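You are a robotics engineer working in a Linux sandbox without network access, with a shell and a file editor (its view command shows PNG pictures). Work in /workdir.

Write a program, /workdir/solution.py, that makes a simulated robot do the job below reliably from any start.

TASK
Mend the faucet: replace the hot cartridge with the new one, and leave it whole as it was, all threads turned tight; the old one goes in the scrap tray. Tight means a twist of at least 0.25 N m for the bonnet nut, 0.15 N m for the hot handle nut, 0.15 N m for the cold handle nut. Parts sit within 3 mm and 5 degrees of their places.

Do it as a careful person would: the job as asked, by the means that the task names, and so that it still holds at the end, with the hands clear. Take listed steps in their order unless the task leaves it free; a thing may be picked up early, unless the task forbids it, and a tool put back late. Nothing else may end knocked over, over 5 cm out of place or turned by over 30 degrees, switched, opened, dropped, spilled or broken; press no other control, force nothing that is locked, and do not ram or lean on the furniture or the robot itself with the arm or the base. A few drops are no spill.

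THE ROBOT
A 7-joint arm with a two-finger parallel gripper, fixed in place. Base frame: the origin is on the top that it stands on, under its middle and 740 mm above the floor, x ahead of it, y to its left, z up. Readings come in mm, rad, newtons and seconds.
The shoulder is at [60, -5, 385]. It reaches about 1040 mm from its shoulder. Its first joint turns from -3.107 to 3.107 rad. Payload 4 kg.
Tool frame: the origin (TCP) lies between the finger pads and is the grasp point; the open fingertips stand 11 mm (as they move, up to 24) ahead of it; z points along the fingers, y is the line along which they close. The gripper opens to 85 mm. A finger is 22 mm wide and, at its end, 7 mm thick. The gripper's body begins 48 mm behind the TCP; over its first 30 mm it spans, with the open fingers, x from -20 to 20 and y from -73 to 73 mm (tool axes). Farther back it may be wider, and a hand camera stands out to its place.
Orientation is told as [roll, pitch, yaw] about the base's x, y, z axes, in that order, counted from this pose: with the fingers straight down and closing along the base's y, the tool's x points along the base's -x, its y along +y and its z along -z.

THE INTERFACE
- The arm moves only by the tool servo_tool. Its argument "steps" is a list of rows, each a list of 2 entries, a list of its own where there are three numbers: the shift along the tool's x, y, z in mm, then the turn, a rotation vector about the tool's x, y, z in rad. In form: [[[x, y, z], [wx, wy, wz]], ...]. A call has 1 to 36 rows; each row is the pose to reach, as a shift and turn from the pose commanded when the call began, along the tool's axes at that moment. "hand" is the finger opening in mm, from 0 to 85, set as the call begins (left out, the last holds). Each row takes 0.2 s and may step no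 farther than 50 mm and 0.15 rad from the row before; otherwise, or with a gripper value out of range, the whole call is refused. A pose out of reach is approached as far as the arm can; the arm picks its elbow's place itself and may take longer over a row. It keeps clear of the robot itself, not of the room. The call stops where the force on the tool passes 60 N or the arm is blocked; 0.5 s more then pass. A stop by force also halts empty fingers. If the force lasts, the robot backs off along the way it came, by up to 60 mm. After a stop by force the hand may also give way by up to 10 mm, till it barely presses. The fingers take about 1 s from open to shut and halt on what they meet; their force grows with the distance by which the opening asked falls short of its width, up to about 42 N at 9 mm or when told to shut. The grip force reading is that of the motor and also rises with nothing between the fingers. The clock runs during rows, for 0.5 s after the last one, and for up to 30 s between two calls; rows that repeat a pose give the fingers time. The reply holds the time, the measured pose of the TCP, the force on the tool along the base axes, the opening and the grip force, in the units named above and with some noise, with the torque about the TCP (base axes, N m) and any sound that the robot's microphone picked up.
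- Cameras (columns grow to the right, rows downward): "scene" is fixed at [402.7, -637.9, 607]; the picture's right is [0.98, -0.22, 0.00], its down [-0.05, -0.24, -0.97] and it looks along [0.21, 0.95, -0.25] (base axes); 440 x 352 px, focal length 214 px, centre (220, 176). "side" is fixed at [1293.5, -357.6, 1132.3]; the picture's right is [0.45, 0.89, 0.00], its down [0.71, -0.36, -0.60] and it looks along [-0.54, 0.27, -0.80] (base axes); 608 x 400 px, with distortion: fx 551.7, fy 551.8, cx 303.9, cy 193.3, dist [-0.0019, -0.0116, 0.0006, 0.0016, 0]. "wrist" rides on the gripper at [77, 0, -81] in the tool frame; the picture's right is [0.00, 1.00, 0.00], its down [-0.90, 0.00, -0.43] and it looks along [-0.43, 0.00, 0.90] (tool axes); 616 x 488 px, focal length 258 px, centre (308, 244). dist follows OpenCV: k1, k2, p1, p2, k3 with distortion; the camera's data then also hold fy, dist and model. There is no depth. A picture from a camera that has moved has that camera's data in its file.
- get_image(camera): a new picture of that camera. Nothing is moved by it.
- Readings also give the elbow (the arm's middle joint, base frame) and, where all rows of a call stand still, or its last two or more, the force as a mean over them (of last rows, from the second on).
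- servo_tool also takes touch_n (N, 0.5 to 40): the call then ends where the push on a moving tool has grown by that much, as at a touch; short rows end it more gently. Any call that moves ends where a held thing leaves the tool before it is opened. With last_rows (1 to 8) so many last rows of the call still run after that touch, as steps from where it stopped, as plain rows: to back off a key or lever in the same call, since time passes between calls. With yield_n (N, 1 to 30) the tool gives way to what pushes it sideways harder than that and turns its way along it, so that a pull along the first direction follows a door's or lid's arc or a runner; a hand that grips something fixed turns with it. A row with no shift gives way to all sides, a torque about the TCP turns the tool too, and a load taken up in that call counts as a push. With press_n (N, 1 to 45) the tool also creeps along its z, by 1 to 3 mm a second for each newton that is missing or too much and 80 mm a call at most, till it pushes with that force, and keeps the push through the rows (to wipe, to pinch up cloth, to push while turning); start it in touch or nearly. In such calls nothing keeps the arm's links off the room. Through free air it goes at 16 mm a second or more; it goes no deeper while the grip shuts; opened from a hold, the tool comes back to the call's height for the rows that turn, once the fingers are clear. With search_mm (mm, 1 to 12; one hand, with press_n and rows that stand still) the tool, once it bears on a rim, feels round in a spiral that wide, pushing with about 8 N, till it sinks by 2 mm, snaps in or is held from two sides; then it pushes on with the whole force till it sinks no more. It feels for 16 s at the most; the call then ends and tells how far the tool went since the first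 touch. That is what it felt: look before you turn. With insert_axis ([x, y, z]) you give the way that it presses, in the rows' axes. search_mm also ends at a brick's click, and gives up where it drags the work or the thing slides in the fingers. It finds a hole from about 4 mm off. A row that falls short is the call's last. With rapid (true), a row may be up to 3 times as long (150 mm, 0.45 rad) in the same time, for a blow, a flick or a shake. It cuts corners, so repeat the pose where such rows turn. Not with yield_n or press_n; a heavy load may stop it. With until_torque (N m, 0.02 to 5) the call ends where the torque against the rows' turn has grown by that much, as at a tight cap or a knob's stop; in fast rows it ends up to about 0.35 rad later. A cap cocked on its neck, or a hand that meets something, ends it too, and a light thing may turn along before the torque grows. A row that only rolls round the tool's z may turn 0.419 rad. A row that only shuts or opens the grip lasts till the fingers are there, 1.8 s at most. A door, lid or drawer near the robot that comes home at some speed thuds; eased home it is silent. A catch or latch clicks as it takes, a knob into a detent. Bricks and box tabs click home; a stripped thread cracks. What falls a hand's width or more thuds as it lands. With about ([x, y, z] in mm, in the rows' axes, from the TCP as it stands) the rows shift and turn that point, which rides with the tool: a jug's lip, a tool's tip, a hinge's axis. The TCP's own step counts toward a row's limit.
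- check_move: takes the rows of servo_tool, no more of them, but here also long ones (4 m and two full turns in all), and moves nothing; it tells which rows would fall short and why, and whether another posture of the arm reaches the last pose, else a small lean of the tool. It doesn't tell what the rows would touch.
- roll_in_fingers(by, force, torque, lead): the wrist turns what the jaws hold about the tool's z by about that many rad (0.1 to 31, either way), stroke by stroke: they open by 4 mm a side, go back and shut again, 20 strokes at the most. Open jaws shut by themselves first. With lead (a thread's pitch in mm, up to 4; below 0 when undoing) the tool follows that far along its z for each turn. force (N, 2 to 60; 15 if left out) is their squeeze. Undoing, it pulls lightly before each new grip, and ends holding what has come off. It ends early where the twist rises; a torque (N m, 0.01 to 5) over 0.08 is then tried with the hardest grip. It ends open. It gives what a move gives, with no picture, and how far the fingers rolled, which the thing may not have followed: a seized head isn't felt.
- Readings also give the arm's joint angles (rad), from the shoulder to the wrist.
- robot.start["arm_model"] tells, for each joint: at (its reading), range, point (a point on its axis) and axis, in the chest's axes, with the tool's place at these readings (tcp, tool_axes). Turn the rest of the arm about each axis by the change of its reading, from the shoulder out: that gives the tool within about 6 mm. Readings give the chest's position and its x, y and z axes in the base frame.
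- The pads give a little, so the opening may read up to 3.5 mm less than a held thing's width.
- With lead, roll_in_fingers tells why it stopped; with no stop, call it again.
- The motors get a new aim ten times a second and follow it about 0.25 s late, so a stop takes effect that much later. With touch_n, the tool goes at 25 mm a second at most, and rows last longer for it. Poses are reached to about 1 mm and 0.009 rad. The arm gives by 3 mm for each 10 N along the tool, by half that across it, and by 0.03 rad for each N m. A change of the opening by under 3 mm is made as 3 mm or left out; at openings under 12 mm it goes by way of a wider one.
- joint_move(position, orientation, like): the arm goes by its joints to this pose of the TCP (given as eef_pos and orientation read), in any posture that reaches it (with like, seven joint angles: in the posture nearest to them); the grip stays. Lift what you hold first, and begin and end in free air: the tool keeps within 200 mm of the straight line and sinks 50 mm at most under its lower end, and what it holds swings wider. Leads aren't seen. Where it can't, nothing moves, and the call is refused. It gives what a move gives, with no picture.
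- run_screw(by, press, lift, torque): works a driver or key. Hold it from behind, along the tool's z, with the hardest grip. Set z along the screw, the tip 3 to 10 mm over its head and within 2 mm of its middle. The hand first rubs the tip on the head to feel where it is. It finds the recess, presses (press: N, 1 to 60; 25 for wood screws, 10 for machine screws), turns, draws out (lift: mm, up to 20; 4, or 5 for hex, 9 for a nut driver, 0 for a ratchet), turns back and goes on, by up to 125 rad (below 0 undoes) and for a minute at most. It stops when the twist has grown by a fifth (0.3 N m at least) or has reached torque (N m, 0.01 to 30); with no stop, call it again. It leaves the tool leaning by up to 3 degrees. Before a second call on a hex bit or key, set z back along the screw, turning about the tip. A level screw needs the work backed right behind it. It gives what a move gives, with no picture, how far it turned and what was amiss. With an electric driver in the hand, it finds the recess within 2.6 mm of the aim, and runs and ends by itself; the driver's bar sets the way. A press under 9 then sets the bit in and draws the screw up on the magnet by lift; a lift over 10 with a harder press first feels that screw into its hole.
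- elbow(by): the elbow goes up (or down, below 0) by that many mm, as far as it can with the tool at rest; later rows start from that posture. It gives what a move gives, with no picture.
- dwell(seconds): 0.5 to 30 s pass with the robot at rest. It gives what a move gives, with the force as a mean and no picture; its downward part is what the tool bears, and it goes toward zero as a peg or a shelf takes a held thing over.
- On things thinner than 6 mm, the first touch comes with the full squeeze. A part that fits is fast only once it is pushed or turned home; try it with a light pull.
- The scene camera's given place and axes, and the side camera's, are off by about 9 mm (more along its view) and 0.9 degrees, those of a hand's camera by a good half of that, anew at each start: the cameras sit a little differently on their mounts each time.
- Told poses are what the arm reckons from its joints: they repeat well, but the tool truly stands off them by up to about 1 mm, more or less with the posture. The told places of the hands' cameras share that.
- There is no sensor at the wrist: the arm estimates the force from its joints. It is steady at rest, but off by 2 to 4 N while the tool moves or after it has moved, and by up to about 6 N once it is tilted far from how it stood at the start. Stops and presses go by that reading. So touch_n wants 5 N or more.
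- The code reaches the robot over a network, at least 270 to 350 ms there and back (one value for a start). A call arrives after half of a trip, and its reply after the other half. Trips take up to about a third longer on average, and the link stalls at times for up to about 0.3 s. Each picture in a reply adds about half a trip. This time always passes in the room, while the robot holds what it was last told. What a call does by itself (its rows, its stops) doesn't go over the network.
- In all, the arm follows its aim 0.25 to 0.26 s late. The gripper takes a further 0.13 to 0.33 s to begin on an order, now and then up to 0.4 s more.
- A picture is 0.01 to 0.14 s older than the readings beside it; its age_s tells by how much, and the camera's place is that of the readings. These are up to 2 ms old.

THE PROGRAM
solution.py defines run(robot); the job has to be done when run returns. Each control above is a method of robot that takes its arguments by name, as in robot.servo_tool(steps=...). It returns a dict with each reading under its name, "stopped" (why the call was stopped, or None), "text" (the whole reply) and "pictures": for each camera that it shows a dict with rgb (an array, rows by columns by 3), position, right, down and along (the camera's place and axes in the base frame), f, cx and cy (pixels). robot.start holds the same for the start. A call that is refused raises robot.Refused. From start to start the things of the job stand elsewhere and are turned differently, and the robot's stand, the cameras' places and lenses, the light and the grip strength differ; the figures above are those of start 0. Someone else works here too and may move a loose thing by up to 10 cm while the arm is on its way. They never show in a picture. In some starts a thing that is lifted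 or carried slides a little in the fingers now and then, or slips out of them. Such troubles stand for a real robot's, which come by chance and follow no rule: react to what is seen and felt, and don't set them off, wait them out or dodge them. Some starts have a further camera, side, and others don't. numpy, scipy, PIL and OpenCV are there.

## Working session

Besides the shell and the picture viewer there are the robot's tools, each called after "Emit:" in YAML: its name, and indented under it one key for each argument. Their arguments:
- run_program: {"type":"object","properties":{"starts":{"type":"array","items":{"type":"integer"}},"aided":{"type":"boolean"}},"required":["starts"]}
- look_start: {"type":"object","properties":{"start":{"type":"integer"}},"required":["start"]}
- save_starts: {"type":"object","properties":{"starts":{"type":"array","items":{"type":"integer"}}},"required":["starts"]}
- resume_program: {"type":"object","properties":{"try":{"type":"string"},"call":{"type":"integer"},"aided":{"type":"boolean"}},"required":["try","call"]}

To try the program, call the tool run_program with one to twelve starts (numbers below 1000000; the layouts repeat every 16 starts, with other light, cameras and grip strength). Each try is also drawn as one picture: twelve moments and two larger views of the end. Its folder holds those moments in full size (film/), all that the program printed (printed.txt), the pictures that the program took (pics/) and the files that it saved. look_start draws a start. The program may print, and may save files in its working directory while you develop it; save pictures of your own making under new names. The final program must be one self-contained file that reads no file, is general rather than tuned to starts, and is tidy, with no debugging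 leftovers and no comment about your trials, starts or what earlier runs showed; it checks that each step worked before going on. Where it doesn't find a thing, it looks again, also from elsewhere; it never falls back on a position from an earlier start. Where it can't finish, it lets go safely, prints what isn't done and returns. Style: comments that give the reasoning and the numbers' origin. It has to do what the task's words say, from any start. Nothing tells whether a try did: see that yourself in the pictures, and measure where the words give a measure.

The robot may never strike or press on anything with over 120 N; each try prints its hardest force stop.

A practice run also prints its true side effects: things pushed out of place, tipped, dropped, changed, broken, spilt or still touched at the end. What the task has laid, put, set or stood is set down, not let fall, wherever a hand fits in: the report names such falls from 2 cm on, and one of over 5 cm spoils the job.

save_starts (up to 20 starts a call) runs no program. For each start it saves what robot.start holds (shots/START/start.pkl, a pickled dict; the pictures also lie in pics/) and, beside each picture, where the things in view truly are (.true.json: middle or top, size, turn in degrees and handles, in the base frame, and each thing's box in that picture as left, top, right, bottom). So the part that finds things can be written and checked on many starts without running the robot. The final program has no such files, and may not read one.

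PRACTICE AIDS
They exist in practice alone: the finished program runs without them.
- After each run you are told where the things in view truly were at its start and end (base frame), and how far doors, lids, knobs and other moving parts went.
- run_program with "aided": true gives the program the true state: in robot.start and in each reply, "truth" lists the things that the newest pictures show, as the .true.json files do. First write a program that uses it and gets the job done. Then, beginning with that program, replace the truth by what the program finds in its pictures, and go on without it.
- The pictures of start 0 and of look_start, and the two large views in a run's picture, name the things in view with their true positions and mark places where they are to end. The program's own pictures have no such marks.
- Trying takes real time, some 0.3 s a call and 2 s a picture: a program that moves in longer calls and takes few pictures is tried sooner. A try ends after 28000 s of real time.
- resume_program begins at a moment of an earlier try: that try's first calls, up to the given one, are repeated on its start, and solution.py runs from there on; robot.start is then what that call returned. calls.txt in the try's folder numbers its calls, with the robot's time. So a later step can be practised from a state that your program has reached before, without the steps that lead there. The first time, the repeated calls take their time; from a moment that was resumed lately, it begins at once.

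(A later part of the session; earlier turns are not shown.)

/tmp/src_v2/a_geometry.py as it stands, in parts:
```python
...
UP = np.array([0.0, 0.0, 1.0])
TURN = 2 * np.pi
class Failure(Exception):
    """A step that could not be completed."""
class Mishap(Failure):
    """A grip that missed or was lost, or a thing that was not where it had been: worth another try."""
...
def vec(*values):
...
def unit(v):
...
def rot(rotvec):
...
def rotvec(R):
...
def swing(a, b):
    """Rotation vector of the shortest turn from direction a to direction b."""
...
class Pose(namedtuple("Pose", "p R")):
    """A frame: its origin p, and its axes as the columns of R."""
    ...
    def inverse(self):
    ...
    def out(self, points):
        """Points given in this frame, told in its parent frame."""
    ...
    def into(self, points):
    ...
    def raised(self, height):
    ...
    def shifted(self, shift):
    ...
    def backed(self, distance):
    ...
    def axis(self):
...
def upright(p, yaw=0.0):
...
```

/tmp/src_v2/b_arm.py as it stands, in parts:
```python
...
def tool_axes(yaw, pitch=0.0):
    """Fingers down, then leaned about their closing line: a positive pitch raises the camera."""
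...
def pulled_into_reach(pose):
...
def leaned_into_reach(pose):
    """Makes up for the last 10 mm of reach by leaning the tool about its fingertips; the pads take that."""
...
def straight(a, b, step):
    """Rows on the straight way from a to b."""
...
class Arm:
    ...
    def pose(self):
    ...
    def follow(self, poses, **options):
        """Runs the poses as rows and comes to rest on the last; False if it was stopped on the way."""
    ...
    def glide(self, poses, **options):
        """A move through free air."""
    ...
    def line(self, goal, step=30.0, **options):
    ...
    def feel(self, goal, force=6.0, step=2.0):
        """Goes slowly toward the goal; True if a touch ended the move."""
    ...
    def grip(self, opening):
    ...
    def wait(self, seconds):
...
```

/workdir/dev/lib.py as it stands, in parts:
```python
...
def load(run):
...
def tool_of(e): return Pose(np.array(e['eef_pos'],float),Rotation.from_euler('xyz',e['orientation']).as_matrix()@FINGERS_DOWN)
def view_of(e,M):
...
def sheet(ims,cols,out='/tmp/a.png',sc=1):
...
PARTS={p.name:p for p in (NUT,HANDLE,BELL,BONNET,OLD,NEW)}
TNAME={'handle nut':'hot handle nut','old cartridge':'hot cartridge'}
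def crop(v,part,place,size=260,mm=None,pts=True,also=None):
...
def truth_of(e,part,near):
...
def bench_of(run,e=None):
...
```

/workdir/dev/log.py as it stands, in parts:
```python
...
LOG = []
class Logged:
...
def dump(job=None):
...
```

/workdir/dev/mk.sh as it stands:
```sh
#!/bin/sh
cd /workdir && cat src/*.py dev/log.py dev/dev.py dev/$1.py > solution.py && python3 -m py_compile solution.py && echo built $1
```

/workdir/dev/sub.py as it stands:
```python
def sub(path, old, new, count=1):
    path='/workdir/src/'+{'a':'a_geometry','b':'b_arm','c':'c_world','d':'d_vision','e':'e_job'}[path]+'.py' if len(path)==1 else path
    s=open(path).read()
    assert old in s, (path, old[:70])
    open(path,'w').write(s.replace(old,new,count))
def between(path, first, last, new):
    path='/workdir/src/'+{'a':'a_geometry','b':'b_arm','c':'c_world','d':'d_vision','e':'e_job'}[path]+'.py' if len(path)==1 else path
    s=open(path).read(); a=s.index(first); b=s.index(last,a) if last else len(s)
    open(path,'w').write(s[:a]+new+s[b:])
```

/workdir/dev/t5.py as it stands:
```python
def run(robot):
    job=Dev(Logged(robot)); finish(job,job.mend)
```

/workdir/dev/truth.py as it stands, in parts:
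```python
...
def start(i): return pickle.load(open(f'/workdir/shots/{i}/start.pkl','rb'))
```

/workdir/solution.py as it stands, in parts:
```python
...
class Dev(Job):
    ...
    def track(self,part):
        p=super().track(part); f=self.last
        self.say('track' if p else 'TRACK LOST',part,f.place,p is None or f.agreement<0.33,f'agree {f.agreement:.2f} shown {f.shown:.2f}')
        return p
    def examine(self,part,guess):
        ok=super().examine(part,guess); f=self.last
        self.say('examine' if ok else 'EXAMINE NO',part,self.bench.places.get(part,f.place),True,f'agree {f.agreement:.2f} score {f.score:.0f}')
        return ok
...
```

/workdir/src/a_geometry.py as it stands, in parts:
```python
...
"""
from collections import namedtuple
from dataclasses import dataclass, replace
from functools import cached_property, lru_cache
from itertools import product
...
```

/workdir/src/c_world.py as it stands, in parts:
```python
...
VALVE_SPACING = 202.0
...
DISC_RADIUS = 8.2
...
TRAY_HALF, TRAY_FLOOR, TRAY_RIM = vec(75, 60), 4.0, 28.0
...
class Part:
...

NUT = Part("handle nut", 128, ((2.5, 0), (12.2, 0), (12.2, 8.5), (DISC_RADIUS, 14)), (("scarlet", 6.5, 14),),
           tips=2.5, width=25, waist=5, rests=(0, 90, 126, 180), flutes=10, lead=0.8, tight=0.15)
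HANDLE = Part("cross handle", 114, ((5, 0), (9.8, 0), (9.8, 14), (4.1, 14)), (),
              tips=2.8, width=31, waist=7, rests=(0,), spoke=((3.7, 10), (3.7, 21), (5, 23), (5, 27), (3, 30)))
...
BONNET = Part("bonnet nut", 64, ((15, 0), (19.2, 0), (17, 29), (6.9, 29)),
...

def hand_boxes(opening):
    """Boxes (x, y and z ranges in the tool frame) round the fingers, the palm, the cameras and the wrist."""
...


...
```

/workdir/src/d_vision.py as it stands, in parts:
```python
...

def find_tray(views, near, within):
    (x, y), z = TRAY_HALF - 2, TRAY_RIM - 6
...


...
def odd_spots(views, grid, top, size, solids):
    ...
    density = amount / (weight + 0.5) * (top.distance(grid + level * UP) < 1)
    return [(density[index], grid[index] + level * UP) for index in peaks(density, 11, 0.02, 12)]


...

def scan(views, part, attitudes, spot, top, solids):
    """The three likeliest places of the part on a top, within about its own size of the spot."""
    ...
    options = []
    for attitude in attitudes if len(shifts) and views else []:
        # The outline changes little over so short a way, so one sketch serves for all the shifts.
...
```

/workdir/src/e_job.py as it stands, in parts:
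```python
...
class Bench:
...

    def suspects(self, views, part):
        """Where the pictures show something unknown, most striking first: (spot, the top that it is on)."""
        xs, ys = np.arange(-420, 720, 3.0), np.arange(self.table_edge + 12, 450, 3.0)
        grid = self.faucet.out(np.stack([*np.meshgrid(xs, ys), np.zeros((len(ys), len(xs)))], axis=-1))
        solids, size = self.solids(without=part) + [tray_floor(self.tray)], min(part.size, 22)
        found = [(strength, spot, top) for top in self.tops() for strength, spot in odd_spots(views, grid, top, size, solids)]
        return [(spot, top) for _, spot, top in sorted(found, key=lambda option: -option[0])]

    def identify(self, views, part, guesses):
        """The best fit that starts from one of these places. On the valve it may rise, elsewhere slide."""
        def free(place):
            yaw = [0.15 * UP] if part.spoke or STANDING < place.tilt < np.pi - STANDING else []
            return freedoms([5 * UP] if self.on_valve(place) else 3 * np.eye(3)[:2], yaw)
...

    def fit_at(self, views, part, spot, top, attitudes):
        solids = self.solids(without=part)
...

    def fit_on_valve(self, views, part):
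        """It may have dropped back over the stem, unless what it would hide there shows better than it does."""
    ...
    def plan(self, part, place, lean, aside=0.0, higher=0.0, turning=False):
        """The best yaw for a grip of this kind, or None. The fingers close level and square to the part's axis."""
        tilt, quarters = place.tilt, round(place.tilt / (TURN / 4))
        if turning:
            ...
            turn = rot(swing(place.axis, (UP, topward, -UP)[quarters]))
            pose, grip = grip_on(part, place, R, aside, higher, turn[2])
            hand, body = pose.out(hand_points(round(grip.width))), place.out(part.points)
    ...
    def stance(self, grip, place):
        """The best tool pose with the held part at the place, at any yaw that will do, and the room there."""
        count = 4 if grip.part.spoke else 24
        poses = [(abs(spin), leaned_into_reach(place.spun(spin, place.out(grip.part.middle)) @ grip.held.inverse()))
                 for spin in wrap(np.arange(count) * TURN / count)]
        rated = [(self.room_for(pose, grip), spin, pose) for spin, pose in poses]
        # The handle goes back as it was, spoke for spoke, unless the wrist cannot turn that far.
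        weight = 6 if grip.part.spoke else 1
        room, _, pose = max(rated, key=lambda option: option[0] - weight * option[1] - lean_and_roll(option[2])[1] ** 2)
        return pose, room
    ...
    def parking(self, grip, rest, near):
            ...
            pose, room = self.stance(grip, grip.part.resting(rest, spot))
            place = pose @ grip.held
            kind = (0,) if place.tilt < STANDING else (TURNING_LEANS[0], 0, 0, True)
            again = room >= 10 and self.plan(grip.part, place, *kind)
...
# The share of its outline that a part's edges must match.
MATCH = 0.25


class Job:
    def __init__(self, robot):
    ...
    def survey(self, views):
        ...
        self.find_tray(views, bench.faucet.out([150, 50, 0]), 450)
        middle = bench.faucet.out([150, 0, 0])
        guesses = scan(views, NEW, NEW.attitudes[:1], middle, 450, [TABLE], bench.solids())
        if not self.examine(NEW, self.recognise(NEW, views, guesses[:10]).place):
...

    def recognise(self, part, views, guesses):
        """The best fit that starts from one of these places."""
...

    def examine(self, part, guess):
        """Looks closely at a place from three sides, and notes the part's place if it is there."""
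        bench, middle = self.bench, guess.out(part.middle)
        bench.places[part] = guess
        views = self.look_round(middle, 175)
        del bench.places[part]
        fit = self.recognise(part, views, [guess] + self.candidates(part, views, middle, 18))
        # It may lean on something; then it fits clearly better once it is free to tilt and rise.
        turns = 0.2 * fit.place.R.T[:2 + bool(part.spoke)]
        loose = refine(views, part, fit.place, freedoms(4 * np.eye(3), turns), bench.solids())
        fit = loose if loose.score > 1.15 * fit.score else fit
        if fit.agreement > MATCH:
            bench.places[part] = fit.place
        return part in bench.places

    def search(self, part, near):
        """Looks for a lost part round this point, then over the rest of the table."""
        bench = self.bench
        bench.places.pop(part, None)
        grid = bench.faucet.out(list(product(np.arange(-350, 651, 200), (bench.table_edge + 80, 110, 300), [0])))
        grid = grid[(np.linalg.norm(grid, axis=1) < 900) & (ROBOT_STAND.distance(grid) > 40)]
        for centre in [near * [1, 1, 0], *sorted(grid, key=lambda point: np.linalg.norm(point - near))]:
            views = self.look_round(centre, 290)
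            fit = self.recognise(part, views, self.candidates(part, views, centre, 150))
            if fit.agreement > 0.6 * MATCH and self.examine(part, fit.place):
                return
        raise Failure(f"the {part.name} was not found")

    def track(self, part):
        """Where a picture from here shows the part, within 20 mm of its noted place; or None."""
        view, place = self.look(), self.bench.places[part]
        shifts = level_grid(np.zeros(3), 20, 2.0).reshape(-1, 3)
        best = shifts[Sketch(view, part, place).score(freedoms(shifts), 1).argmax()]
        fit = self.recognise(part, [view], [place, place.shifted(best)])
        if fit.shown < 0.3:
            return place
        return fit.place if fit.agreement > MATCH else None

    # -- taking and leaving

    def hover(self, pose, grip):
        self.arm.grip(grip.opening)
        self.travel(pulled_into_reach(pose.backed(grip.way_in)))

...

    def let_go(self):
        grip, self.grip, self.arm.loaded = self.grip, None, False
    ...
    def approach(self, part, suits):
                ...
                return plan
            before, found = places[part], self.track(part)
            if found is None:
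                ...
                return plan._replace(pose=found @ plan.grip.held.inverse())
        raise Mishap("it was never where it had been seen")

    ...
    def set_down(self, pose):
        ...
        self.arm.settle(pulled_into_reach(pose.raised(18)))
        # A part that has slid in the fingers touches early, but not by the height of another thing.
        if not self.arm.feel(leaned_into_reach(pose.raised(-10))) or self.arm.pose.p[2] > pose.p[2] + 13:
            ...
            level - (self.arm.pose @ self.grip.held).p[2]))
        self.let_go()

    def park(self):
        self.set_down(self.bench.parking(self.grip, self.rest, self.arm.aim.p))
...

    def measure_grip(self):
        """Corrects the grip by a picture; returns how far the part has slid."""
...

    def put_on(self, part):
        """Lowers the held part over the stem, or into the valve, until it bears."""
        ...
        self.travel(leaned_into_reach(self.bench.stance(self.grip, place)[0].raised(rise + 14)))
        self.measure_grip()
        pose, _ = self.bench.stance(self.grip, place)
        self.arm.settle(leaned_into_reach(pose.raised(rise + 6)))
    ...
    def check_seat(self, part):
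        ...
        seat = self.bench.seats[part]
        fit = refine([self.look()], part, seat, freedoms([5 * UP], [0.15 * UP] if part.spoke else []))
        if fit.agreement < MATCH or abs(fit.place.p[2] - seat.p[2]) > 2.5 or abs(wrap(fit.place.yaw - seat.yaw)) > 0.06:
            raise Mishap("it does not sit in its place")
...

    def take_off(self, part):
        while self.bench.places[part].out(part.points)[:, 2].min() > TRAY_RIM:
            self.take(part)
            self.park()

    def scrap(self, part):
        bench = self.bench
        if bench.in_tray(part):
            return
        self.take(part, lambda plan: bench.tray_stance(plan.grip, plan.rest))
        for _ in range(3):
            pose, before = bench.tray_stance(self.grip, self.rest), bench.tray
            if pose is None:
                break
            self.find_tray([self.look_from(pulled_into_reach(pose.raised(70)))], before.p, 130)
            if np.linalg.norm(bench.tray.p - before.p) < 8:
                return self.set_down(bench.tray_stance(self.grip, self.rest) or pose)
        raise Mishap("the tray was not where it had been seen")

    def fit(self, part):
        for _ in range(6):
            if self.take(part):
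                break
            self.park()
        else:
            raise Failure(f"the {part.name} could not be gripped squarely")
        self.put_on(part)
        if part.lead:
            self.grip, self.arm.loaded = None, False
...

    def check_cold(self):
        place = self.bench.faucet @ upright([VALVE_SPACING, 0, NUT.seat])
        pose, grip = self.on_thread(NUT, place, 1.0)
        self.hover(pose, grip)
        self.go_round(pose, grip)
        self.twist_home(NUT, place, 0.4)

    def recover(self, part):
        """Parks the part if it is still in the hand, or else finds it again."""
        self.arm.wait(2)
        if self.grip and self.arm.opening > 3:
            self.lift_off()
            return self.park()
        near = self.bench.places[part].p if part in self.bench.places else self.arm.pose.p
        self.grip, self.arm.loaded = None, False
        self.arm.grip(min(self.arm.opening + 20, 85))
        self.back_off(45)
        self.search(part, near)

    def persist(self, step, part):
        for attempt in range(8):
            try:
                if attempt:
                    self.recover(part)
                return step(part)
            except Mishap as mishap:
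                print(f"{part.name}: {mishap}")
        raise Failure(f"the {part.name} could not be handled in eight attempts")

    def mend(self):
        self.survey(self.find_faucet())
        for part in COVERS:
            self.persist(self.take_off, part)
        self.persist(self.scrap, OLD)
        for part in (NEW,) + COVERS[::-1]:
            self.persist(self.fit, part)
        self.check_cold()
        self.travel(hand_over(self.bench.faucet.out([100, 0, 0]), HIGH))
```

View /tmp/a.png

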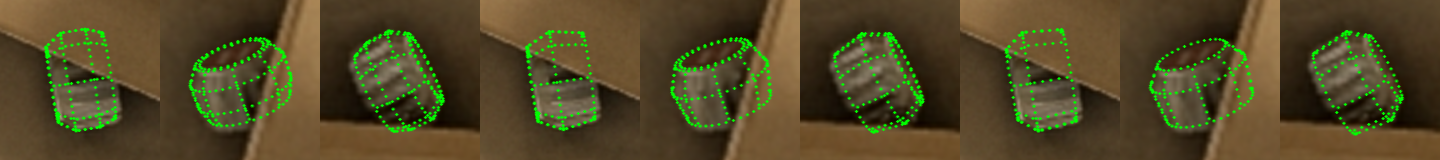

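```bash
cd /workdir; cat > /tmp/e3.py <<'E'
exec(open('/workdir/dev/sub.py').read())
between('c','NUT = Part(','HANDLE = Part','''NUT = Part("handle nut", 128, ((2.5, 0), (10.8, 0), (12.3, 8), (9.4, 14), (DISC_RADIUS, 14)),
           (("scarlet", 6.5, 14), ("scarlet", 4, 14)),
           tips=2.5, width=25, waist=7, rests=(0, 90, 180), flutes=8, lead=0.8, tight=0.15)
''')
sub('d','''[(density[index], grid[index] + level * UP) for''','''[(density[index], grid[index] + (level + size) * UP) for''')
between('e','''    def suspects(self''','''    def identify''','''    def suspects(self, views, part):
        """Points where the pictures show something unknown, the most striking first."""
        xs, ys = np.arange(-420, 720, 3.0), np.arange(self.table_edge + 12, 450, 3.0)
        grid = self.faucet.out(np.stack([*np.meshgrid(xs, ys), np.zeros((len(ys), len(xs)))], axis=-1))
        solids = self.solids(without=part) + [tray_floor(self.tray)]
        found = [spot for top in self.tops() for spot in odd_spots(views, grid, top, min(part.size, 22), solids)]
        return [point for _, point in sorted(found, key=lambda spot: -spot[0]) if np.linalg.norm(point) < 1000]

''')
between('e','''    def fit_at(self''','''    def fit_on_valve''','''    def fit_at(self, views, part, point):
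        """The best fit of the part at rest on whatever lies under the point."""
        top = max((top for top in self.tops() if top.top < point[2] and top.distance(vec(*point[:2], top.top)) < 1),
                  key=lambda top: top.top)
        solids = self.solids(without=part)
        views = views_of(views, point, solids)
        return self.identify(views, part, scan(views, part, vec(*point[:2], top.top), top, solids))

''')
sub('d','def scan(views, part, attitudes, spot, top, solids):','def scan(views, part, spot, top, solids):')
sub('d','for attitude in attitudes if len(shifts) and views else []:','for attitude in part.attitudes if len(shifts) and views else []:')
between('e','''        tilt, quarters = place.tilt''','''            pose, grip = grip_on(part, place, R, aside, higher, turn[2])''','''        tilt = place.tilt
        quarters = int(tilt > 2) if turning else round(tilt / (TURN / 4))
        if part.spoke:
            # Upright it is held between its spokes; otherwise by their ends, which leaning pads can reach.
            first, count = place.yaw + (tilt < STANDING) * TURN / 8, 4
        else:
            first, count = (place.yaw, 24) if on_end(place) else (np.arctan2(*place.axis[1::-1]), 2)
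        plans = []
        for yaw in first + np.arange(count) * TURN / count:
            R = tool_axes(yaw, lean)
            sideways = unit((R[:, 0] * (0.5 - lean) if on_end(place) else place.axis) * [1, 1, 0])
            # The handle cannot lie on its side; set on edge a little past upright, it tips onto its underside.
            turn = rot(swing(place.axis, (UP, unit(sideways + 0.25 * UP * bool(part.spoke)), -UP)[quarters]))
''')
sub('c','''def hand_boxes(opening):''','''def on_end(place):
    return not STANDING < place.tilt < np.pi - STANDING


def hand_boxes(opening):''')
sub('e','''if part.spoke or STANDING < place.tilt < np.pi - STANDING else []''','''if part.spoke or not on_end(place) else []''')
between('e','''        count = 4 if grip.part.spoke else 24''','''        poses = [(abs''','''        # The handle goes back as it was, spoke for spoke, unless the wrist cannot turn that far.
        count, weight = (4, 6) if grip.part.spoke and self.on_valve(place) else (24, 1)
''')
between('e','''        # The handle goes back as it was, spoke for spoke, unless the wrist cannot turn that far.
        weight''','''        room, _, pose''','')
sub('e','''            place = pose @ grip.held
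            kind''','''            place = upright(spot) if grip.part.spoke else pose @ grip.held
            kind''')
between('e','''        middle = bench.faucet.out([150, 0, 0])
        guesses''','''    def find_tray''','''        if not self.find_in(views, NEW, []):
            self.search(NEW, bench.faucet.out([250, 0, 0]))

''')
between('e','''    def recognise(self''','''    # -- taking''','''    def examine(self, part, guess):
        """Looks closely at a place from three sides, and notes the part's place if it is there."""
        bench, middle = self.bench, guess.out(part.middle)
        bench.places[part] = guess
        views = self.look_round(middle, 175)
        del bench.places[part]
        fit = bench.fit_on_valve(views, part) if bench.on_valve(guess) else bench.fit_at(views, part, middle)
        if fit.score < 0.5 * EVIDENCE:
            return False
        # It may lean on something; then it fits clearly better once it is free to tilt and rise.
        turns = 0.2 * fit.place.R.T[:2 + bool(part.spoke)]
        loose = refine(views, part, fit.place, freedoms(4 * np.eye(3), turns), bench.solids())
        fit = loose if loose.score > 1.15 * fit.score else fit
        if fit.score < EVIDENCE or fit.agreement < 1.2 * MATCH:
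            return False
        overturned = part.spoke and shows_underside(views, fit.place)
        bench.places[part] = fit.place @ Pose(2 * part.middle, rot([np.pi, 0, 0])) if overturned else fit.place
        return True

    def find_in(self, views, part, tried):
        """Examines the two likeliest places of the part in these pictures, apart from those tried before."""
        def new(point):
            return all(np.linalg.norm(point - other) > 30 for other in tried)

        bench = self.bench
        fits = [bench.fit_at(views, part, point) for point in list(filter(new, bench.suspects(views, part)))[:5]]
        for fit in sorted(fits + [bench.fit_on_valve(views, part)], key=lambda fit: -fit.score)[:2]:
            if fit.score > 0.5 * EVIDENCE and new(fit.place.out(part.middle)):
                if self.examine(part, fit.place):
                    return True
                tried.append(fit.place.out(part.middle))
        return False

    def search(self, part, near):
        """Looks for a lost part round this point, then over the rest of the table."""
        bench, tried = self.bench, []
        bench.places.pop(part, None)
        grid = bench.faucet.out(list(product(np.arange(-300, 601, 200), (bench.table_edge + 60, 110, 300), [0])))
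        grid = grid[(np.linalg.norm(grid, axis=1) < 900) & (ROBOT_STAND.distance(grid) > 40)]
        for centre in [near * [1, 1, 0], *sorted(grid, key=lambda point: np.linalg.norm(point - near))]:
            if self.find_in(self.look_round(centre, 290), part, tried):
                return
        raise Failure(f"the {part.name} was not found")

    def track(self, part):
        """Where a picture from here shows the part, within 20 mm of its noted place; or None."""
        view, place = self.look(), self.bench.places[part]
        shifts = level_grid(np.zeros(3), 20, 2.0).reshape(-1, 3)
        best = shifts[Sketch(view, part, place).score(freedoms(shifts), 1).argmax()]
        fit = self.bench.identify([view], part, [place, place.shifted(best)])
        if fit.shown < 0.3:
            return place
        return fit.place if fit.agreement > MATCH else None

''')
sub('e','''MATCH = 0.25
''','''MATCH = 0.25
# The score that a part needs in three close pictures: about half of what the smallest gets in shadow.
EVIDENCE = 60.0
''')
between('e','''    def let_go(self):''','''        self.arm.grip(grip.opening)
        self.back_off(grip.way_in)''','''    def let_go(self, place):
        grip, self.grip, self.arm.loaded = self.grip, None, False
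        self.bench.places[grip.part] = place
''')
between('e','''        # A part that has slid in the fingers touches early''','''    def park(self)''','''        touched = self.arm.feel(leaned_into_reach(pose.raised(-16)))
        # A part that sits off in the fingers touches early or late, but not by the height of another thing.
        early = self.arm.pose.p[2] - pose.p[2]
        if not touched or early > 13:
            raise Mishap("it did not come to rest where it should")
        self.let_go((self.arm.pose @ self.grip.held).raised(-early))

''')
sub('e','''            self.let_go()
            self.bench.places[part] = self.bench.seats[part]
''','''            self.let_go(self.bench.seats[part])
''')
sub('e','''                break
            self.park()
        else:''','''                break
            self.park()
            # What has been turned may tip or roll when it is let go.
            self.search(part, self.bench.places[part].out(part.middle))
        else:''')
sub('e','''        fit = refine([self.look()], part, seat, freedoms([5 * UP], [0.15 * UP] if part.spoke else []))
''','''        fit = self.bench.identify([self.look()], part, [seat])
''')
E
python3 /tmp/e3.py; cat > /tmp/v7.py <<'E'
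exec(open('/workdir/dev/lib.py').read())
np.set_printoptions(precision=2,suppress=True)
for run in ('020_start3','020_start5'):
  F,M,E=load(run)
  for i,e in enumerate(E):
    if e.get('grip') and 'put_on' in e['stack']:
        part=PARTS[e['grip'][0]]; held=Pose(*e['grip'][1]); out=[]
        for x in (E[i-1],e):
            v=view_of(x,M); T=v.tool
            f=refine([v],part,T@held,freedoms([3*T.R[:,0],3*T.R[:,2]],[0.12*T.R[:,1]]))
            h=T.inverse()@f.place; out.append((h,f))
        d=out[1][0].out(part.points)-out[0][0].out(part.points)
        print(run[-1],part.name,[(h.out(part.middle)-held.out(part.middle),round(rotvec(h.R@held.R.T)[1],3),round(f.agreement,2)) for h,f in out],round(np.linalg.norm(d,axis=1).max(),1))
E
python3 /tmp/v7.py | sed 's/np.float64//g; s/array//g'
```

```text
3 new cartridge [(([ 0.06, -0.  ,  6.64]), (-0.152), (0.37)), (([ 0.37, -0.  ,  7.11]), (-0.153), (0.39))] 0.6
3 bonnet nut [(([-2.38, -0.  ,  3.37]), (-0.001), (0.64)), (([-2.12, -0.  ,  2.72]), (0.012), (0.63))] 1.0
3 trim bell [(([ 0.19, -0.  ,  0.11]), (0.016), (0.58)), (([0.19, 0.  , 0.49]), (0.016), (0.6))] 0.4
3 cross handle [(([-2.04, -0.  ,  2.21]), (-0.059), (0.49)), (([-2.27, -0.  ,  3.28]), (-0.037), (0.54))] 1.6
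3 handle nut [(([-0.13,  0.  ,  2.1 ]), (0.131), (0.42)), (([ 1.27, -0.  ,  0.19]), (0.143), (0.39))] 2.5
5 new cartridge [(([-3.6,  0. ,  5.4]), (0.052), (0.59)), (([-2.51,  0.  ,  4.14]), (0.034), (0.65))] 2.2
5 bonnet nut [(([-3.26,  0.  ,  3.49]), (-0.029), (0.59)), (([-1.89, -0.  ,  2.74]), (-0.0), (0.65))] 2.2
5 trim bell [(([0.3 , 0.  , 0.28]), (0.022), (0.56)), (([ 0.3 , -0.  ,  0.49]), (0.022), (0.53))] 0.2
5 cross handle [(([-4.5 ,  0.  ,  4.37]), (-0.115), (0.46)), (([-2.27,  0.  ,  2.81]), (-0.046), (0.49))] 4.0
5 handle nut [(([-5.23, -0.  ,  6.06]), (-0.1), (0.46)), (([ 2.51,  0.  , -0.73]), (0.082), (0.34))] 12.6
```

```bash
cd /workdir; cat > /tmp/v7.py <<'E'
exec(open('/workdir/dev/lib.py').read())
for run in ('020_start3','020_start5'):
  F,M,E=load(run)
  for i,e in enumerate(E):
    if e.get('grip') and 'put_on' in e['stack']:
        part=PARTS[e['grip'][0]]; held=Pose(*e['grip'][1]); out=[]
        for x,reach in ((E[i-1],2),(e,4)):
            v=view_of(x,M); T=v.tool
            f=refine([v],part,T@held,freedoms([reach*T.R[:,0]]))
            h=T.inverse()@f.place; out.append((round(h.p[0]-held.p[0],2),round(f.agreement,2))); held=h
        print(run[-1],part.name,out)
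E
python3 /tmp/v7.py | sed 's/np.float64//g; s/array//g'
```

```text
3 new cartridge [((-0.01), (0.48)), ((0.3), (0.51))]
3 bonnet nut [((0.03), (0.62)), ((-0.23), (0.61))]
3 trim bell [((0.06), (0.55)), ((0.3), (0.58))]
3 cross handle [((0.03), (0.52)), ((0.22), (0.56))]
3 handle nut [((0.31), (0.35)), ((-0.63), (0.32))]
5 new cartridge [((0.0), (0.58)), ((0.25), (0.61))]
5 bonnet nut [((0.0), (0.65)), ((0.1), (0.64))]
5 trim bell [((0.0), (0.53)), ((0.12), (0.5))]
5 cross handle [((-0.02), (0.56)), ((0.23), (0.49))]
5 handle nut [((1.1), (0.39)), ((-0.2), (0.32))]
```

```bash
cd /workdir; rm -f /tmp/a.png; cat > /tmp/v7.py <<'E'
exec(open('/workdir/dev/lib.py').read())
ims=[];raw=[]
for run in ('020_start3','020_start5'):
  F,M,E=load(run)
  for i,e in enumerate(E):
    if e.get('grip') and 'put_on' in e['stack'] and e['grip'][0]=='handle nut':
        held=Pose(*e['grip'][1])
        for x in (E[i-2],E[i-1],e):
            v=view_of(x,M); T=v.tool; pl=(tool_of(E[i-1]['last']) if x is E[i-2] else T)@held
            c=fit_disc(v,v.red,pl.out([0,0,14])); out=[]
            for P in (NUT,replace(NUT,paints=(("scarlet",7.6,14),("scarlet",6,14),("white",8.9,14)))):
                f=refine([v],P,pl,freedoms([3*T.R[:,0]])); out.append((round((f.place.p-pl.p)@T.R[:,0],2),round(f.agreement,2)))
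            print(run,x['n'],out,None if c is None else round((c-pl.p)@T.R[:,0],2), truth_of(x,NUT,pl.p) and np.round(truth_of(x,NUT,pl.p)['centre']-pl.out(NUT.middle),1))
            ims.append(crop(v,NUT,f.place,240,mm=36)); raw.append(crop(v,NUT,f.place,240,mm=36,pts=False))
sheet(raw+ims,6)
E
python3 /tmp/v7.py | sed 's/np.float64//g; s/array//g'
```

```text
020_start3 287 [((0.49), (0.5)), ((0.39), (0.5))] 0.23 [-0.9  0.6  0. ]
020_start3 291 [((0.32), (0.35)), ((0.28), (0.35))] 0.26 [-0.9 -0.4  0. ]
020_start3 294 [((1.39), (0.32)), ((0.52), (0.3))] 0.54 [-0.5  0.3 -0.2]
020_start5 361 [((0.49), (0.5)), ((0.28), (0.5))] -0.14 [-0.5  0.7  0. ]
020_start5 365 [((1.05), (0.39)), ((0.54), (0.38))] 0.17 [0.5 0.7 0. ]
020_start5 368 [((0.9), (0.32)), ((0.6), (0.32))] 0.28 [ 0.8  0.4 -0.1]
```

View /tmp/a.png

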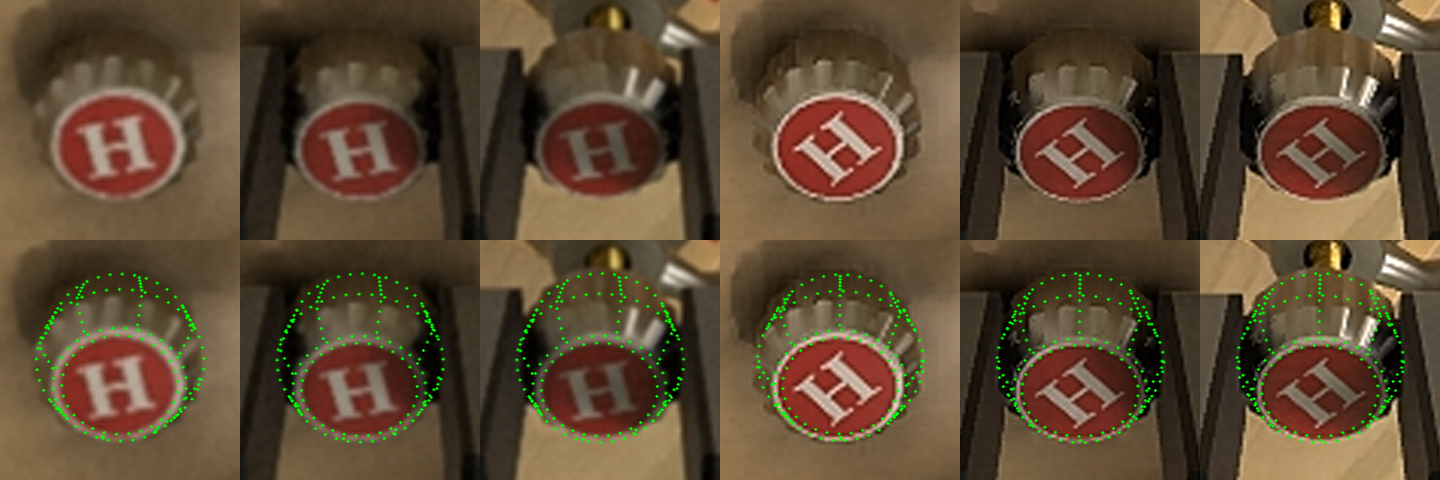

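```bash
cd /workdir; cat > /tmp/e4.py <<'E'
exec(open('/workdir/dev/sub.py').read())
sub('c','(9.4, 14), (DISC_RADIUS, 14)),\n           (("scarlet", 6.5, 14), ("scarlet", 4, 14)),','(9, 14), (DISC_RADIUS, 14)),\n           (("scarlet", 7.6, 14), ("scarlet", 6, 14)),')
sub('a','from collections import namedtuple\n','from collections import namedtuple\nfrom contextlib import suppress\n')
between('e','''    def track(self, part):''','''    # -- taking''','''    def track(self, part):
        """Notes where the part is now; True if one picture from here showed it within 20 mm of its noted place."""
        view, place = self.look(), self.bench.places[part]
        shifts = level_grid(np.zeros(3), 20, 2.0).reshape(-1, 3)
        best = shifts[Sketch(view, part, place).score(freedoms(shifts), 1).argmax()]
        fit = self.bench.identify([view], part, [place, place.shifted(best)])
        if fit.shown < 0.3:
            return True
        if fit.agreement > MATCH:
            self.bench.places[part] = fit.place
        else:
            self.search(part, place.out(part.middle))
        return fit.agreement > MATCH

''')
between('e','''            before, found = places[part], self.track(part)''','''        raise Mishap("it was never''','''            before = places[part].out(part.points)
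            if self.track(part) and np.linalg.norm(places[part].out(part.points) - before, axis=1).max() < 5:
                return plan._replace(pose=places[part] @ plan.grip.held.inverse())
''')
between('e','''    def measure_grip(self):''','''    def put_on''','''    def check_grip(self):
        """A slide along the pads shows as a shift up or down the picture; a still part's fit keeps to 0.4 mm."""
        view, place = self.look(), self.arm.pose @ self.grip.held
        fit = refine([view], self.grip.part, place, freedoms([4 * view.tool.R[:, 0]]))
        if fit.agreement < MATCH or np.linalg.norm(fit.place.p - place.p) > 1.2:
            raise Mishap("it has slid in the fingers")

''')
sub('e','        self.measure_grip()\n','        self.check_grip()\n')
between('e','''    def take_off(self, part):''','''    def fit(self''','''    def take_off(self, part):
        while self.bench.places[part].out(part.points)[:, 2].min() > TRAY_RIM:
            self.take(part)
            self.park()
            self.track(part)

    def scrap(self, part):
        bench = self.bench
        if not bench.in_tray(part):
            self.take(part, lambda plan: bench.tray_stance(plan.grip, plan.rest))
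            self.set_down(self.over_tray())
            self.track(part)
        if not bench.in_tray(part):
            raise Mishap("it did not stay in the tray")

    def over_tray(self):
        """Carries the part to the tray, wherever that has got to, and returns the pose that sets it down there."""
        bench = self.bench
        for _ in range(4):
            pose, before = bench.tray_stance(self.grip, self.rest), bench.tray
            if pose is None:
                break
            self.find_tray([self.look_from(pulled_into_reach(pose.raised(70)))], before.p, 130)
            if np.linalg.norm(bench.tray.p - before.p) < 8:
                return bench.tray_stance(self.grip, self.rest) or pose
        raise Mishap("the tray was not where it had been seen")

''')
between('e','''    def check_cold(self):''',None,'''    def check_cold(self):
        """The cold nut was not undone, but it has to be tight as well."""
        place = self.bench.faucet @ upright([VALVE_SPACING, 0, NUT.seat])
        pose, grip = self.on_thread(NUT, place, 1.0)
        self.hover(pose, grip)
        self.go_round(pose, grip)
        self.twist_home(NUT, place, 0.4)

    def free_hand(self):
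        """Parks what is still held and backs away from what is not; True if a part was parked."""
        self.arm.loaded = bool(self.grip) and self.arm.opening > 3
        if self.arm.loaded:
            self.lift_off()
            self.park()
            return True
        self.grip = None
        self.arm.grip(min(self.arm.opening + 20, 85))
        self.back_off(45)
        return False

    def persist(self, step, *parts):
        """Runs a step; after a mishap it frees the hand, finds the step's part again and starts over."""
        for attempt in range(10):
            try:
                if attempt:
                    # A part that has fallen needs a moment to come to rest.
                    self.arm.wait(2)
                    near = self.arm.pose.p
                    if not self.free_hand():
                        for part in parts:
                            self.search(part, near)
                return step(*parts)
            except Mishap as mishap:
                print(f"{' '.join(part.name for part in parts) or 'cold handle nut'}: {mishap}")
        raise Failure("ten attempts went wrong")

    def steps(self):
        """The job: what each step is called, the step, and its part."""
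        return ([(f"taking off the {part.name}", self.take_off, part) for part in COVERS]
                + [("scrapping the old cartridge", self.scrap, OLD)]
                + [(f"fitting the {part.name}", self.fit, part) for part in (NEW,) + COVERS[::-1]]
                + [("checking the cold handle nut", self.check_cold)])

    def stand_clear(self):
        """Leaves the hand empty and high. What cannot be parked is lowered until it bears before it is let go."""
        with suppress(Failure):
            if self.grip:
                self.free_hand()
        self.arm.loaded = False
        if self.grip:
            self.arm.feel(self.arm.aim.raised(-self.arm.aim.p[2]))
        self.arm.grip(min(self.arm.opening + 20, 85))
        back = pulled_into_reach(self.arm.aim.backed(40))
        self.arm.follow(straight(self.arm.aim, back, 10) + straight(back, pulled_into_reach(back.raised(max(HIGH - back.p[2], 0))), 20))


def run(robot):
    job = Job(robot)
    to_do = job.steps()
    try:
        job.survey(job.find_faucet())
        while to_do:
            job.persist(*to_do[0][1:])
            to_do.pop(0)
        print("The faucet is mended.")
    except (Failure, robot.Refused) as problem:
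        print(f"Stopped: {problem}. Not done: {', '.join(name for name, *_ in to_do)}.")
    job.stand_clear()
''')
E
python3 /tmp/e4.py; cat > dev/dev.py <<'E'
NAMES={NUT:'hot handle nut',HANDLE:'cross handle',BELL:'trim bell',BONNET:'bonnet nut',OLD:'hot cartridge',NEW:'new cartridge'}
import time as _time
VERBOSE=False
def r1(x): return np.round(np.asarray(x,float),1).tolist()
LAST=[None]
_refine=refine
def refine(views,part,*a,**k):
    LAST[0]=_refine(views,part,*a,**k); return LAST[0]
class LogBench(Bench):
    def identify(self,views,part,guesses):
        LAST[0]=fit=super().identify(views,part,guesses)
        if fit.place: LOG[-1].setdefault('fits',[]).append((part.name,len(views),tuple(fit.place),*fit[1:]))
        self.last=fit
        return fit
Bench=LogBench
class Dev(Job):
    def __init__(self,robot):
        super().__init__(robot); JOB.append(self)
    def truth(self,part,near):
        c=[t for t in self.arm.robot.truth or [] if t['name']==NAMES[part]]
        return min(c,key=lambda t:np.linalg.norm(np.array(t['centre'])-near)) if c else None
    def say(self,tag,part,place,always=False,extra=''):
        mid=place.out(part.middle); t=self.truth(part,mid); tilt=round(np.degrees(place.tilt))
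        LOG[-1].setdefault('notes',[]).append((tag,part.name,tuple(place),extra))
        if t is None:
            if always: print(' ',self.arm.robot.n,tag,part.name,np.round(mid).tolist(),'t',tilt,extra)
        elif always or VERBOSE or np.linalg.norm(t['centre']-mid)>2.5 or abs(t['tilt']-tilt)>3:
            print(' ',self.arm.robot.n,tag,part.name,'off',np.round(t['centre']-mid).tolist(),'t',t['tilt'],'vs',tilt,extra)
    def look(self):
        v=super().look()
        LOG[-1].update(places={p.name:tuple(x) for p,x in self.bench.places.items()} if self.bench else {},
                       grip=(self.grip.part.name,tuple(self.grip.held),self.grip.width) if self.grip else None)
        return v
    def look_round(self,point,distance):
        views=super().look_round(point,distance); LOG[-1]['round']=(self.lost.name,point,distance); return views
    lost=NEW
    def search(self,part,near):
        self.lost=part; super().search(part,near)
    def track(self,part):
        n=self.arm.robot.n; ok=super().track(part); f=self.bench.last
        if ok: self.say('track',part,self.bench.places[part],f.agreement<0.33,f'{f.agreement:.2f} shown {f.shown:.2f}')
        else: print(' ',n+1,'TRACK LOST',part.name,[round(float(x),2) for x in LOG[n]['fits'][0][3:]])
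        return ok
    def examine(self,part,guess):
        self.lost=part; ok=super().examine(part,guess); f=self.bench.last
        self.say('examine' if ok else 'EXAMINE NO',part,self.bench.places.get(part,f.place or guess),not ok or self.arm.robot.n>40 or f.agreement<0.4,f'{f.agreement:.2f} {f.score:.0f}')
        return ok
    def put_on(self,part):
        super().put_on(part)
        gap=(self.arm.pose@self.grip.held).p[2]-part.seat-part.lead*4-15*(part is NEW)
        if abs(gap)>2: print(' ',self.arm.robot.n,'on',part.name,round(gap,1))
    def check_grip(self):
        try: super().check_grip()
        finally:
            place=self.arm.pose@self.grip.held; d=(LAST[0].place.p-place.p)@self.arm.pose.R[:,0]
            self.say('in hand',self.grip.part,place,abs(d)>0.7 or LAST[0].agreement<0.3,f'moved {d:.1f} {LAST[0].agreement:.2f}')
    def park(self):
        t0=(self.arm.aim@self.grip.held).tilt
        if t0>0.2: print(' ',self.arm.robot.n,'park',self.grip.part.name,round(np.degrees(t0)),'->',round(np.degrees(Pose(0,self.rest).tilt)))
        super().park()
JOB=[]; _run=run; Job=Dev
def run(robot):
    try: _run(Logged(robot))
    finally:
        print('calls',JOB[-1].arm.robot.n,'cpu',round(_time.process_time())); dump(JOB[-1])
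E
echo "" > dev/t5.py; cat > dev/t6.py <<'E'
class Dropper(Dev):
    """drops parts on purpose to exercise the recovery"""
    def __init__(self,robot):
        super().__init__(robot)
        self.rng=np.random.default_rng(int(abs(robot.start['eef_pos'][0])*10)+SEED); self.dropped=set()
    def travel(self,goal):
        if self.grip and self.grip.part not in self.dropped and self.grip.part.name in DROP and np.linalg.norm((goal.p-self.arm.aim.p)[:2])>40:
            part=self.grip.part; self.dropped.add(part)
            points=np.vstack([hand_points(round(self.arm.opening)),self.grip.body])
            rows=self.bench.route(self.arm.aim,goal,points,self.arm.roll)
            far=[i for i,r in enumerate(rows) if self.bench.faucet.into(r.p)[1]>-70 and np.linalg.norm((r.p-self.bench.faucet.p)[:2])>40 and r.p[2]>LOW] or [len(rows)//2]
            k=far[-1] if LATE else int(self.rng.choice(far)); self.arm.glide(rows[:k+1])
            self.arm.line(pulled_into_reach(Pose(self.arm.aim.p+15*UP,self.arm.aim.R@rot([0,self.rng.uniform(*LEAN),0]))))
            print(' ',self.arm.robot.n,'DROP',part.name,np.round(self.bench.faucet.into(self.arm.aim.p)).tolist())
            self.arm.loaded=False; self.arm.grip(self.arm.opening+15); self.arm.grip(0); self.arm.loaded=True
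            raise Mishap('test drop')
        super().travel(goal)
SEED=0; DROP=('handle nut','trim bell','bonnet nut','new cartridge','old cartridge','cross handle'); LEAN=(0,0.7); LOW=90; LATE=False
Job=Dropper
E
sh dev/mk.sh t5; cat > /tmp/v8.py <<'E'
exec(open('/workdir/dev/lib.py').read())
import time
for run in sorted(os.listdir('/workdir/runs')):
  if run[:3] not in('020','021') : continue
  F,M,E=load(run); b=bench_of(run); V=[view_of(x,M) for x in E[:3]]; t=time.time()
  tr=[truth_of(e,NEW,F.p) for e in E[:3] if truth_of(e,NEW,F.p)][0]['centre']
  fits=[b.fit_at(V,NEW,p) for p in b.suspects(V,NEW)[:5]]
  print(run,f'{time.time()-t:.0f}s',' | '.join('-' if f.place is None else f"{np.linalg.norm(f.place.out(NEW.middle)-tr):.0f}mm t{np.degrees(f.place.tilt):.0f} {f.score:.0f} {f.agreement:.2f}" for f in fits))
E
python3 /tmp/v8.py; python3 -c "
import pickle
d=pickle.load(open('/workdir/runs/016_start9/log.pkl','rb')); print(d.keys())"
```

```text
built t5
020_start3 8s 1mm t0 116 0.33 | 293mm t90 -69 0.18 | 335mm t90 -71 0.18 | 341mm t90 -38 0.10 | 198mm t90 -7 0.23
020_start5 6s 2mm t0 80 0.40 | 455mm t0 1 0.22 | 426mm t90 -51 0.20 | 468mm t90 23 0.77 | 259mm t90 -31 0.18
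021_start0 8s 1mm t0 216 0.48 | 306mm t90 -40 0.14 | 264mm t90 -59 0.19 | 291mm t90 23 0.62 | 335mm t90 -57 0.14
021_start6 9s 1mm t0 448 0.59 | 116mm t90 -72 0.17 | 261mm t90 -65 0.14 | 203mm t90 -30 0.17 | 158mm t90 35 0.51
021_start7 8s 1mm t0 235 0.49 | 328mm t90 -58 0.16 | 354mm t90 -21 0.08 | 256mm t90 -51 0.20 | 406mm t90 -51 0.19
dict_keys(['log', 'faucet', 'mount'])
```

Emit:
run_program:
  starts: [9,10,11,4]
  aided: true

```text
start 9: the program ran to its end; ended at 899 s after 347 calls; force stops 0; side effects: none; picture: runs/022_start9/film.png
truly, at the start (base frame, mm): new cartridge middle [398.0, 254.0, 40.0], turned 173.0 degrees; trim bell middle [395.0, 169.0, 83.0], turned 45.0 degrees; cross handle middle [395.0, 169.0, 121.0], turned 45.0 degrees; trim bell middle [538.0, 312.0, 83.0], turned 45.0 degrees; cross handle middle [538.0, 312.0, 121.0], turned 45.0 degrees; hot handle nut middle [395.0, 169.0, 135.0], turned 45.0 degrees; cold handle nut middle [538.0, 312.0, 135.0], turned 45.0 degrees; scrap tray inside top [714.0, 430.0, 4.0], turned 74.0 degrees; leaflet middle [277.0, 392.0, 133.0], turned 45.0 degrees
truly, at the end (base frame, mm): new cartridge middle [396.0, 169.0, 95.0], turned -98.0 degrees; trim bell middle [395.0, 170.0, 83.0], turned 45.0 degrees; cross handle middle [395.0, 169.0, 121.0], turned 45.0 degrees; trim bell middle [538.0, 312.0, 83.0], turned 45.0 degrees; cross handle middle [538.0, 312.0, 121.0], turned 45.0 degrees; hot handle nut middle [395.0, 169.0, 135.0], turned 24.0 degrees; cold handle nut middle [538.0, 312.0, 135.0], turned 39.0 degrees; hot cartridge middle [705.0, 437.0, 44.0], turned 44.0 degrees; scrap tray inside top [714.0, 430.0, 4.0], turned 74.0 degrees;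 leaflet middle [277.0, 392.0, 133.0], turned 45.0 degrees; scrap tray middle [714.0, 430.0, 14.0], turned 74.0 degrees
  178 examine new cartridge off [0.0, 0.0, 1.0] t 0 vs 0 0.56 383
The faucet is mended.
calls 347 cpu 66

start 10: the program ran to its end; ended at 970 s after 383 calls; force stops 0; side effects: none; picture: runs/022_start10/film.png
truly, at the start (base frame, mm): new cartridge middle [583.0, -102.0, 40.0], turned -109.0 degrees; trim bell middle [299.0, -10.0, 83.0], turned 0.0 degrees; cross handle middle [299.0, -10.0, 121.0], turned 0.0 degrees; trim bell middle [501.0, -10.0, 83.0], turned 0.0 degrees; cross handle middle [501.0, -10.0, 121.0], turned 0.0 degrees; hot handle nut middle [299.0, -10.0, 135.0], turned 0.0 degrees; cold handle nut middle [501.0, -10.0, 135.0], turned 0.0 degrees; scrap tray inside top [684.0, 165.0, 4.0], turned 36.0 degrees; leaflet middle [323.0, 346.0, 133.0], turned -2.0 degrees; scrap tray middle [684.0, 165.0, 14.0], turned 36.0 degrees
truly, at the end (base frame, mm): new cartridge middle [299.0, -10.0, 95.0], turned -110.0 degrees; trim bell middle [299.0, -11.0, 83.0], turned -15.0 degrees; cross handle middle [299.0, -10.0, 121.0], turned 0.0 degrees; trim bell middle [501.0, -10.0, 83.0], turned 0.0 degrees; cross handle middle [501.0, -10.0, 121.0], turned 0.0 degrees; hot handle nut middle [299.0, -10.0, 135.0], turned -43.0 degrees; cold handle nut middle [501.0, -10.0, 135.0], turned -2.0 degrees; hot cartridge middle [686.0, 164.0, 44.0], turned 0.0 degrees; scrap tray inside top [684.0, 165.0, 4.0], turned 36.0 degrees; scrap tray middle [684.0, 165.0, 14.0], turned 36.0 degrees
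bonnet nut: it slipped out of the fingers
  149 examine bonnet nut off [-0.0, -0.0, -0.0] t 0 vs 0 0.21 21
  226 on new cartridge -7.1
  298 in hand trim bell off [-1.0, -2.0, -1.0] t 1 vs 1 moved 0.1 0.40
  314 in hand cross handle off [-1.0, 1.0, -0.0] t 0 vs 0 moved -1.0 0.48
  330 in hand handle nut off [-1.0, -0.0, -0.0] t 0 vs 0 moved -0.2 0.29
The faucet is mended.
calls 383 cpu 47

start 11: the program ran to its end; ended at 490 s after 200 calls; force stops 0; side effects: none; picture: runs/022_start11/film.png
truly, at the start (base frame, mm): new cartridge middle [430.0, 303.0, 40.0], turned 104.0 degrees; trim bell middle [324.0, 311.0, 83.0], turned 45.0 degrees; cross handle middle [324.0, 311.0, 121.0], turned 45.0 degrees; trim bell middle [467.0, 453.0, 83.0], turned 45.0 degrees; cross handle middle [467.0, 453.0, 121.0], turned 45.0 degrees; hot handle nut middle [324.0, 311.0, 135.0], turned 45.0 degrees; cold handle nut middle [467.0, 453.0, 135.0], turned 45.0 degrees; scrap tray inside top [621.0, 590.0, 4.0], turned -118.0 degrees
truly, at the end (base frame, mm): new cartridge middle [430.0, 303.0, 40.0], turned 104.0 degrees; trim bell middle [255.0, 386.0, 28.0], turned -45.0 degrees; cross handle middle [193.0, 321.0, 7.0], turned 1.0 degrees; trim bell middle [467.0, 453.0, 83.0], turned 45.0 degrees; cross handle middle [467.0, 453.0, 121.0], turned 45.0 degrees; bonnet nut middle [330.0, 482.0, 15.0], turned 38.0 degrees; hot handle nut middle [255.0, 175.0, 7.0], turned 30.0 degrees; cold handle nut middle [467.0, 453.0, 135.0], turned 45.0 degrees; hot cartridge middle [414.0, 565.0, 40.0], turned 53.0 degrees; scrap tray inside top [621.0, 590.0, 4.0], turned -118.0 degrees; scrap tray middle [621.0, 590.0, 14.0], turned -118.0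 degrees
old cartridge: it did not come to rest where it should
old cartridge: it did not come to rest where it should
old cartridge: it did not come to rest where it should
old cartridge: it did not come to rest where it should
old cartridge: it did not come to rest where it should
old cartridge: it did not come to rest where it should
old cartridge: it did not come to rest where it should
old cartridge: it did not come to rest where it should
old cartridge: it did not come to rest where it should
old cartridge: it did not come to rest where it should
Stopped: ten attempts went wrong. Not done: scrapping the old cartridge, fitting the new cartridge, fitting the bonnet nut, fitting the trim bell, fitting the cross handle, fitting the handle nut, checking the cold handle nut.
calls 200 cpu 47

start 4: the program ran to its end; ended at 861 s after 315 calls; force stops 0; side effects: none; picture: runs/022_start4/film.png
truly, at the start (base frame, mm): new cartridge middle [624.0, -139.0, 40.0], turned 163.0 degrees; trim bell middle [679.0, -312.0, 83.0], turned 135.0 degrees; cross handle middle [679.0, -312.0, 121.0], turned 135.0 degrees; trim bell middle [537.0, -169.0, 83.0], turned 135.0 degrees; cross handle middle [537.0, -169.0, 121.0], turned 135.0 degrees; hot handle nut middle [679.0, -312.0, 135.0], turned 135.0 degrees; cold handle nut middle [537.0, -169.0, 135.0], turned 135.0 degrees; scrap tray inside top [324.0, -51.0, 4.0], turned 173.0 degrees; scrap tray middle [324.0, -51.0, 14.0], turned 173.0 degrees
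truly, at the end (base frame, mm): new cartridge middle [624.0, -139.0, 40.0], turned 163.0 degrees; trim bell middle [530.0, -454.0, 28.0], turned 135.0 degrees; cross handle middle [532.0, -328.0, 7.0], turned 30.0 degrees; trim bell middle [537.0, -169.0, 83.0], turned 135.0 degrees; cross handle middle [537.0, -169.0, 121.0], turned 135.0 degrees; bonnet nut middle [443.0, -264.0, 15.0], turned 101.0 degrees; hot handle nut middle [593.0, -391.0, 7.0], turned 9.0 degrees; cold handle nut middle [537.0, -169.0, 135.0], turned 135.0 degrees; hot cartridge middle [677.0, -311.0, 97.0], turned 136.0 degrees; scrap tray inside top [324.0, -51.0, 4.0], turned 173.0 degrees; leaflet middle [321.0, -545.0, 133.0], turned 130.0 degrees; scrap tray middle [324.0, -51.0, 14.0], turned 173.0 degrees
old cartridge: it slipped out of the fingers
  163 EXAMINE NO old cartridge [416.0, 189.0, 11.0] t 90 0.11 -77
  169 EXAMINE NO old cartridge [329.0, 282.0, 11.0] t 90 0.11 -81
  184 EXAMINE NO old cartridge [302.0, 306.0, 11.0] t 90 0.15 -38
  190 EXAMINE NO old cartridge [370.0, 213.0, 11.0] t 90 0.12 -76
  203 EXAMINE NO old cartridge off [-17.0, -44.0, 33.0] t 5 vs 90 0.17 -31
  221 EXAMINE NO old cartridge off [-157.0, -79.0, 86.0] t 5 vs 90 0.14 -58
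  235 EXAMINE NO old cartridge [516.0, 88.0, 11.0] t 90 0.11 -79
  249 EXAMINE NO old cartridge [437.0, 165.0, 11.0] t 90 0.11 -80
  261 EXAMINE NO old cartridge off [-38.0, -22.0, 86.0] t 5 vs 90 0.21 10
  281 EXAMINE NO old cartridge [363.0, 240.0, 11.0] t 90 0.15 -49
old cartridge: the arm was stopped in free air: stopped in row 17: the arm was blocked (forearm on something outside); the commanded pose is now the measured one
old cartridge: the arm was stopped in free air: stopped in row 4: the arm was blocked (forearm on something outside); the commanded pose is now the measured one
old cartridge: the arm was stopped in free air: stopped in row 3: the arm was blocked (forearm on something outside); the commanded pose is now the measured one
old cartridge: the arm was stopped in free air: stopped in row 3: the arm was blocked (forearm on something outside); the commanded pose is now the measured one
old cartridge: the arm was stopped in free air: stopped in row 3: the arm was blocked (forearm on something outside); the commanded pose is now the measured one
old cartridge: the arm was stopped in free air: stopped in row 3: the arm was blocked (forearm on something outside); the commanded pose is now the measured one
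old cartridge: the arm was stopped in free air: stopped in row 2: the arm was blocked (forearm on something outside); the commanded pose is now the measured one
old cartridge: the arm was stopped in free air: stopped in row 4: the arm was blocked (forearm on something outside); the commanded pose is now the measured one
old cartridge: the arm was stopped in free air: stopped in row 3: the arm was blocked (forearm on something outside); the commanded pose is now the measured one
Stopped: ten attempts went wrong. Not done: scrapping the old cartridge, fitting the new cartridge, fitting the bonnet nut, fitting the trim bell, fitting the cross handle, fitting the handle nut, checking the cold handle nut.
calls 315 cpu 93
```

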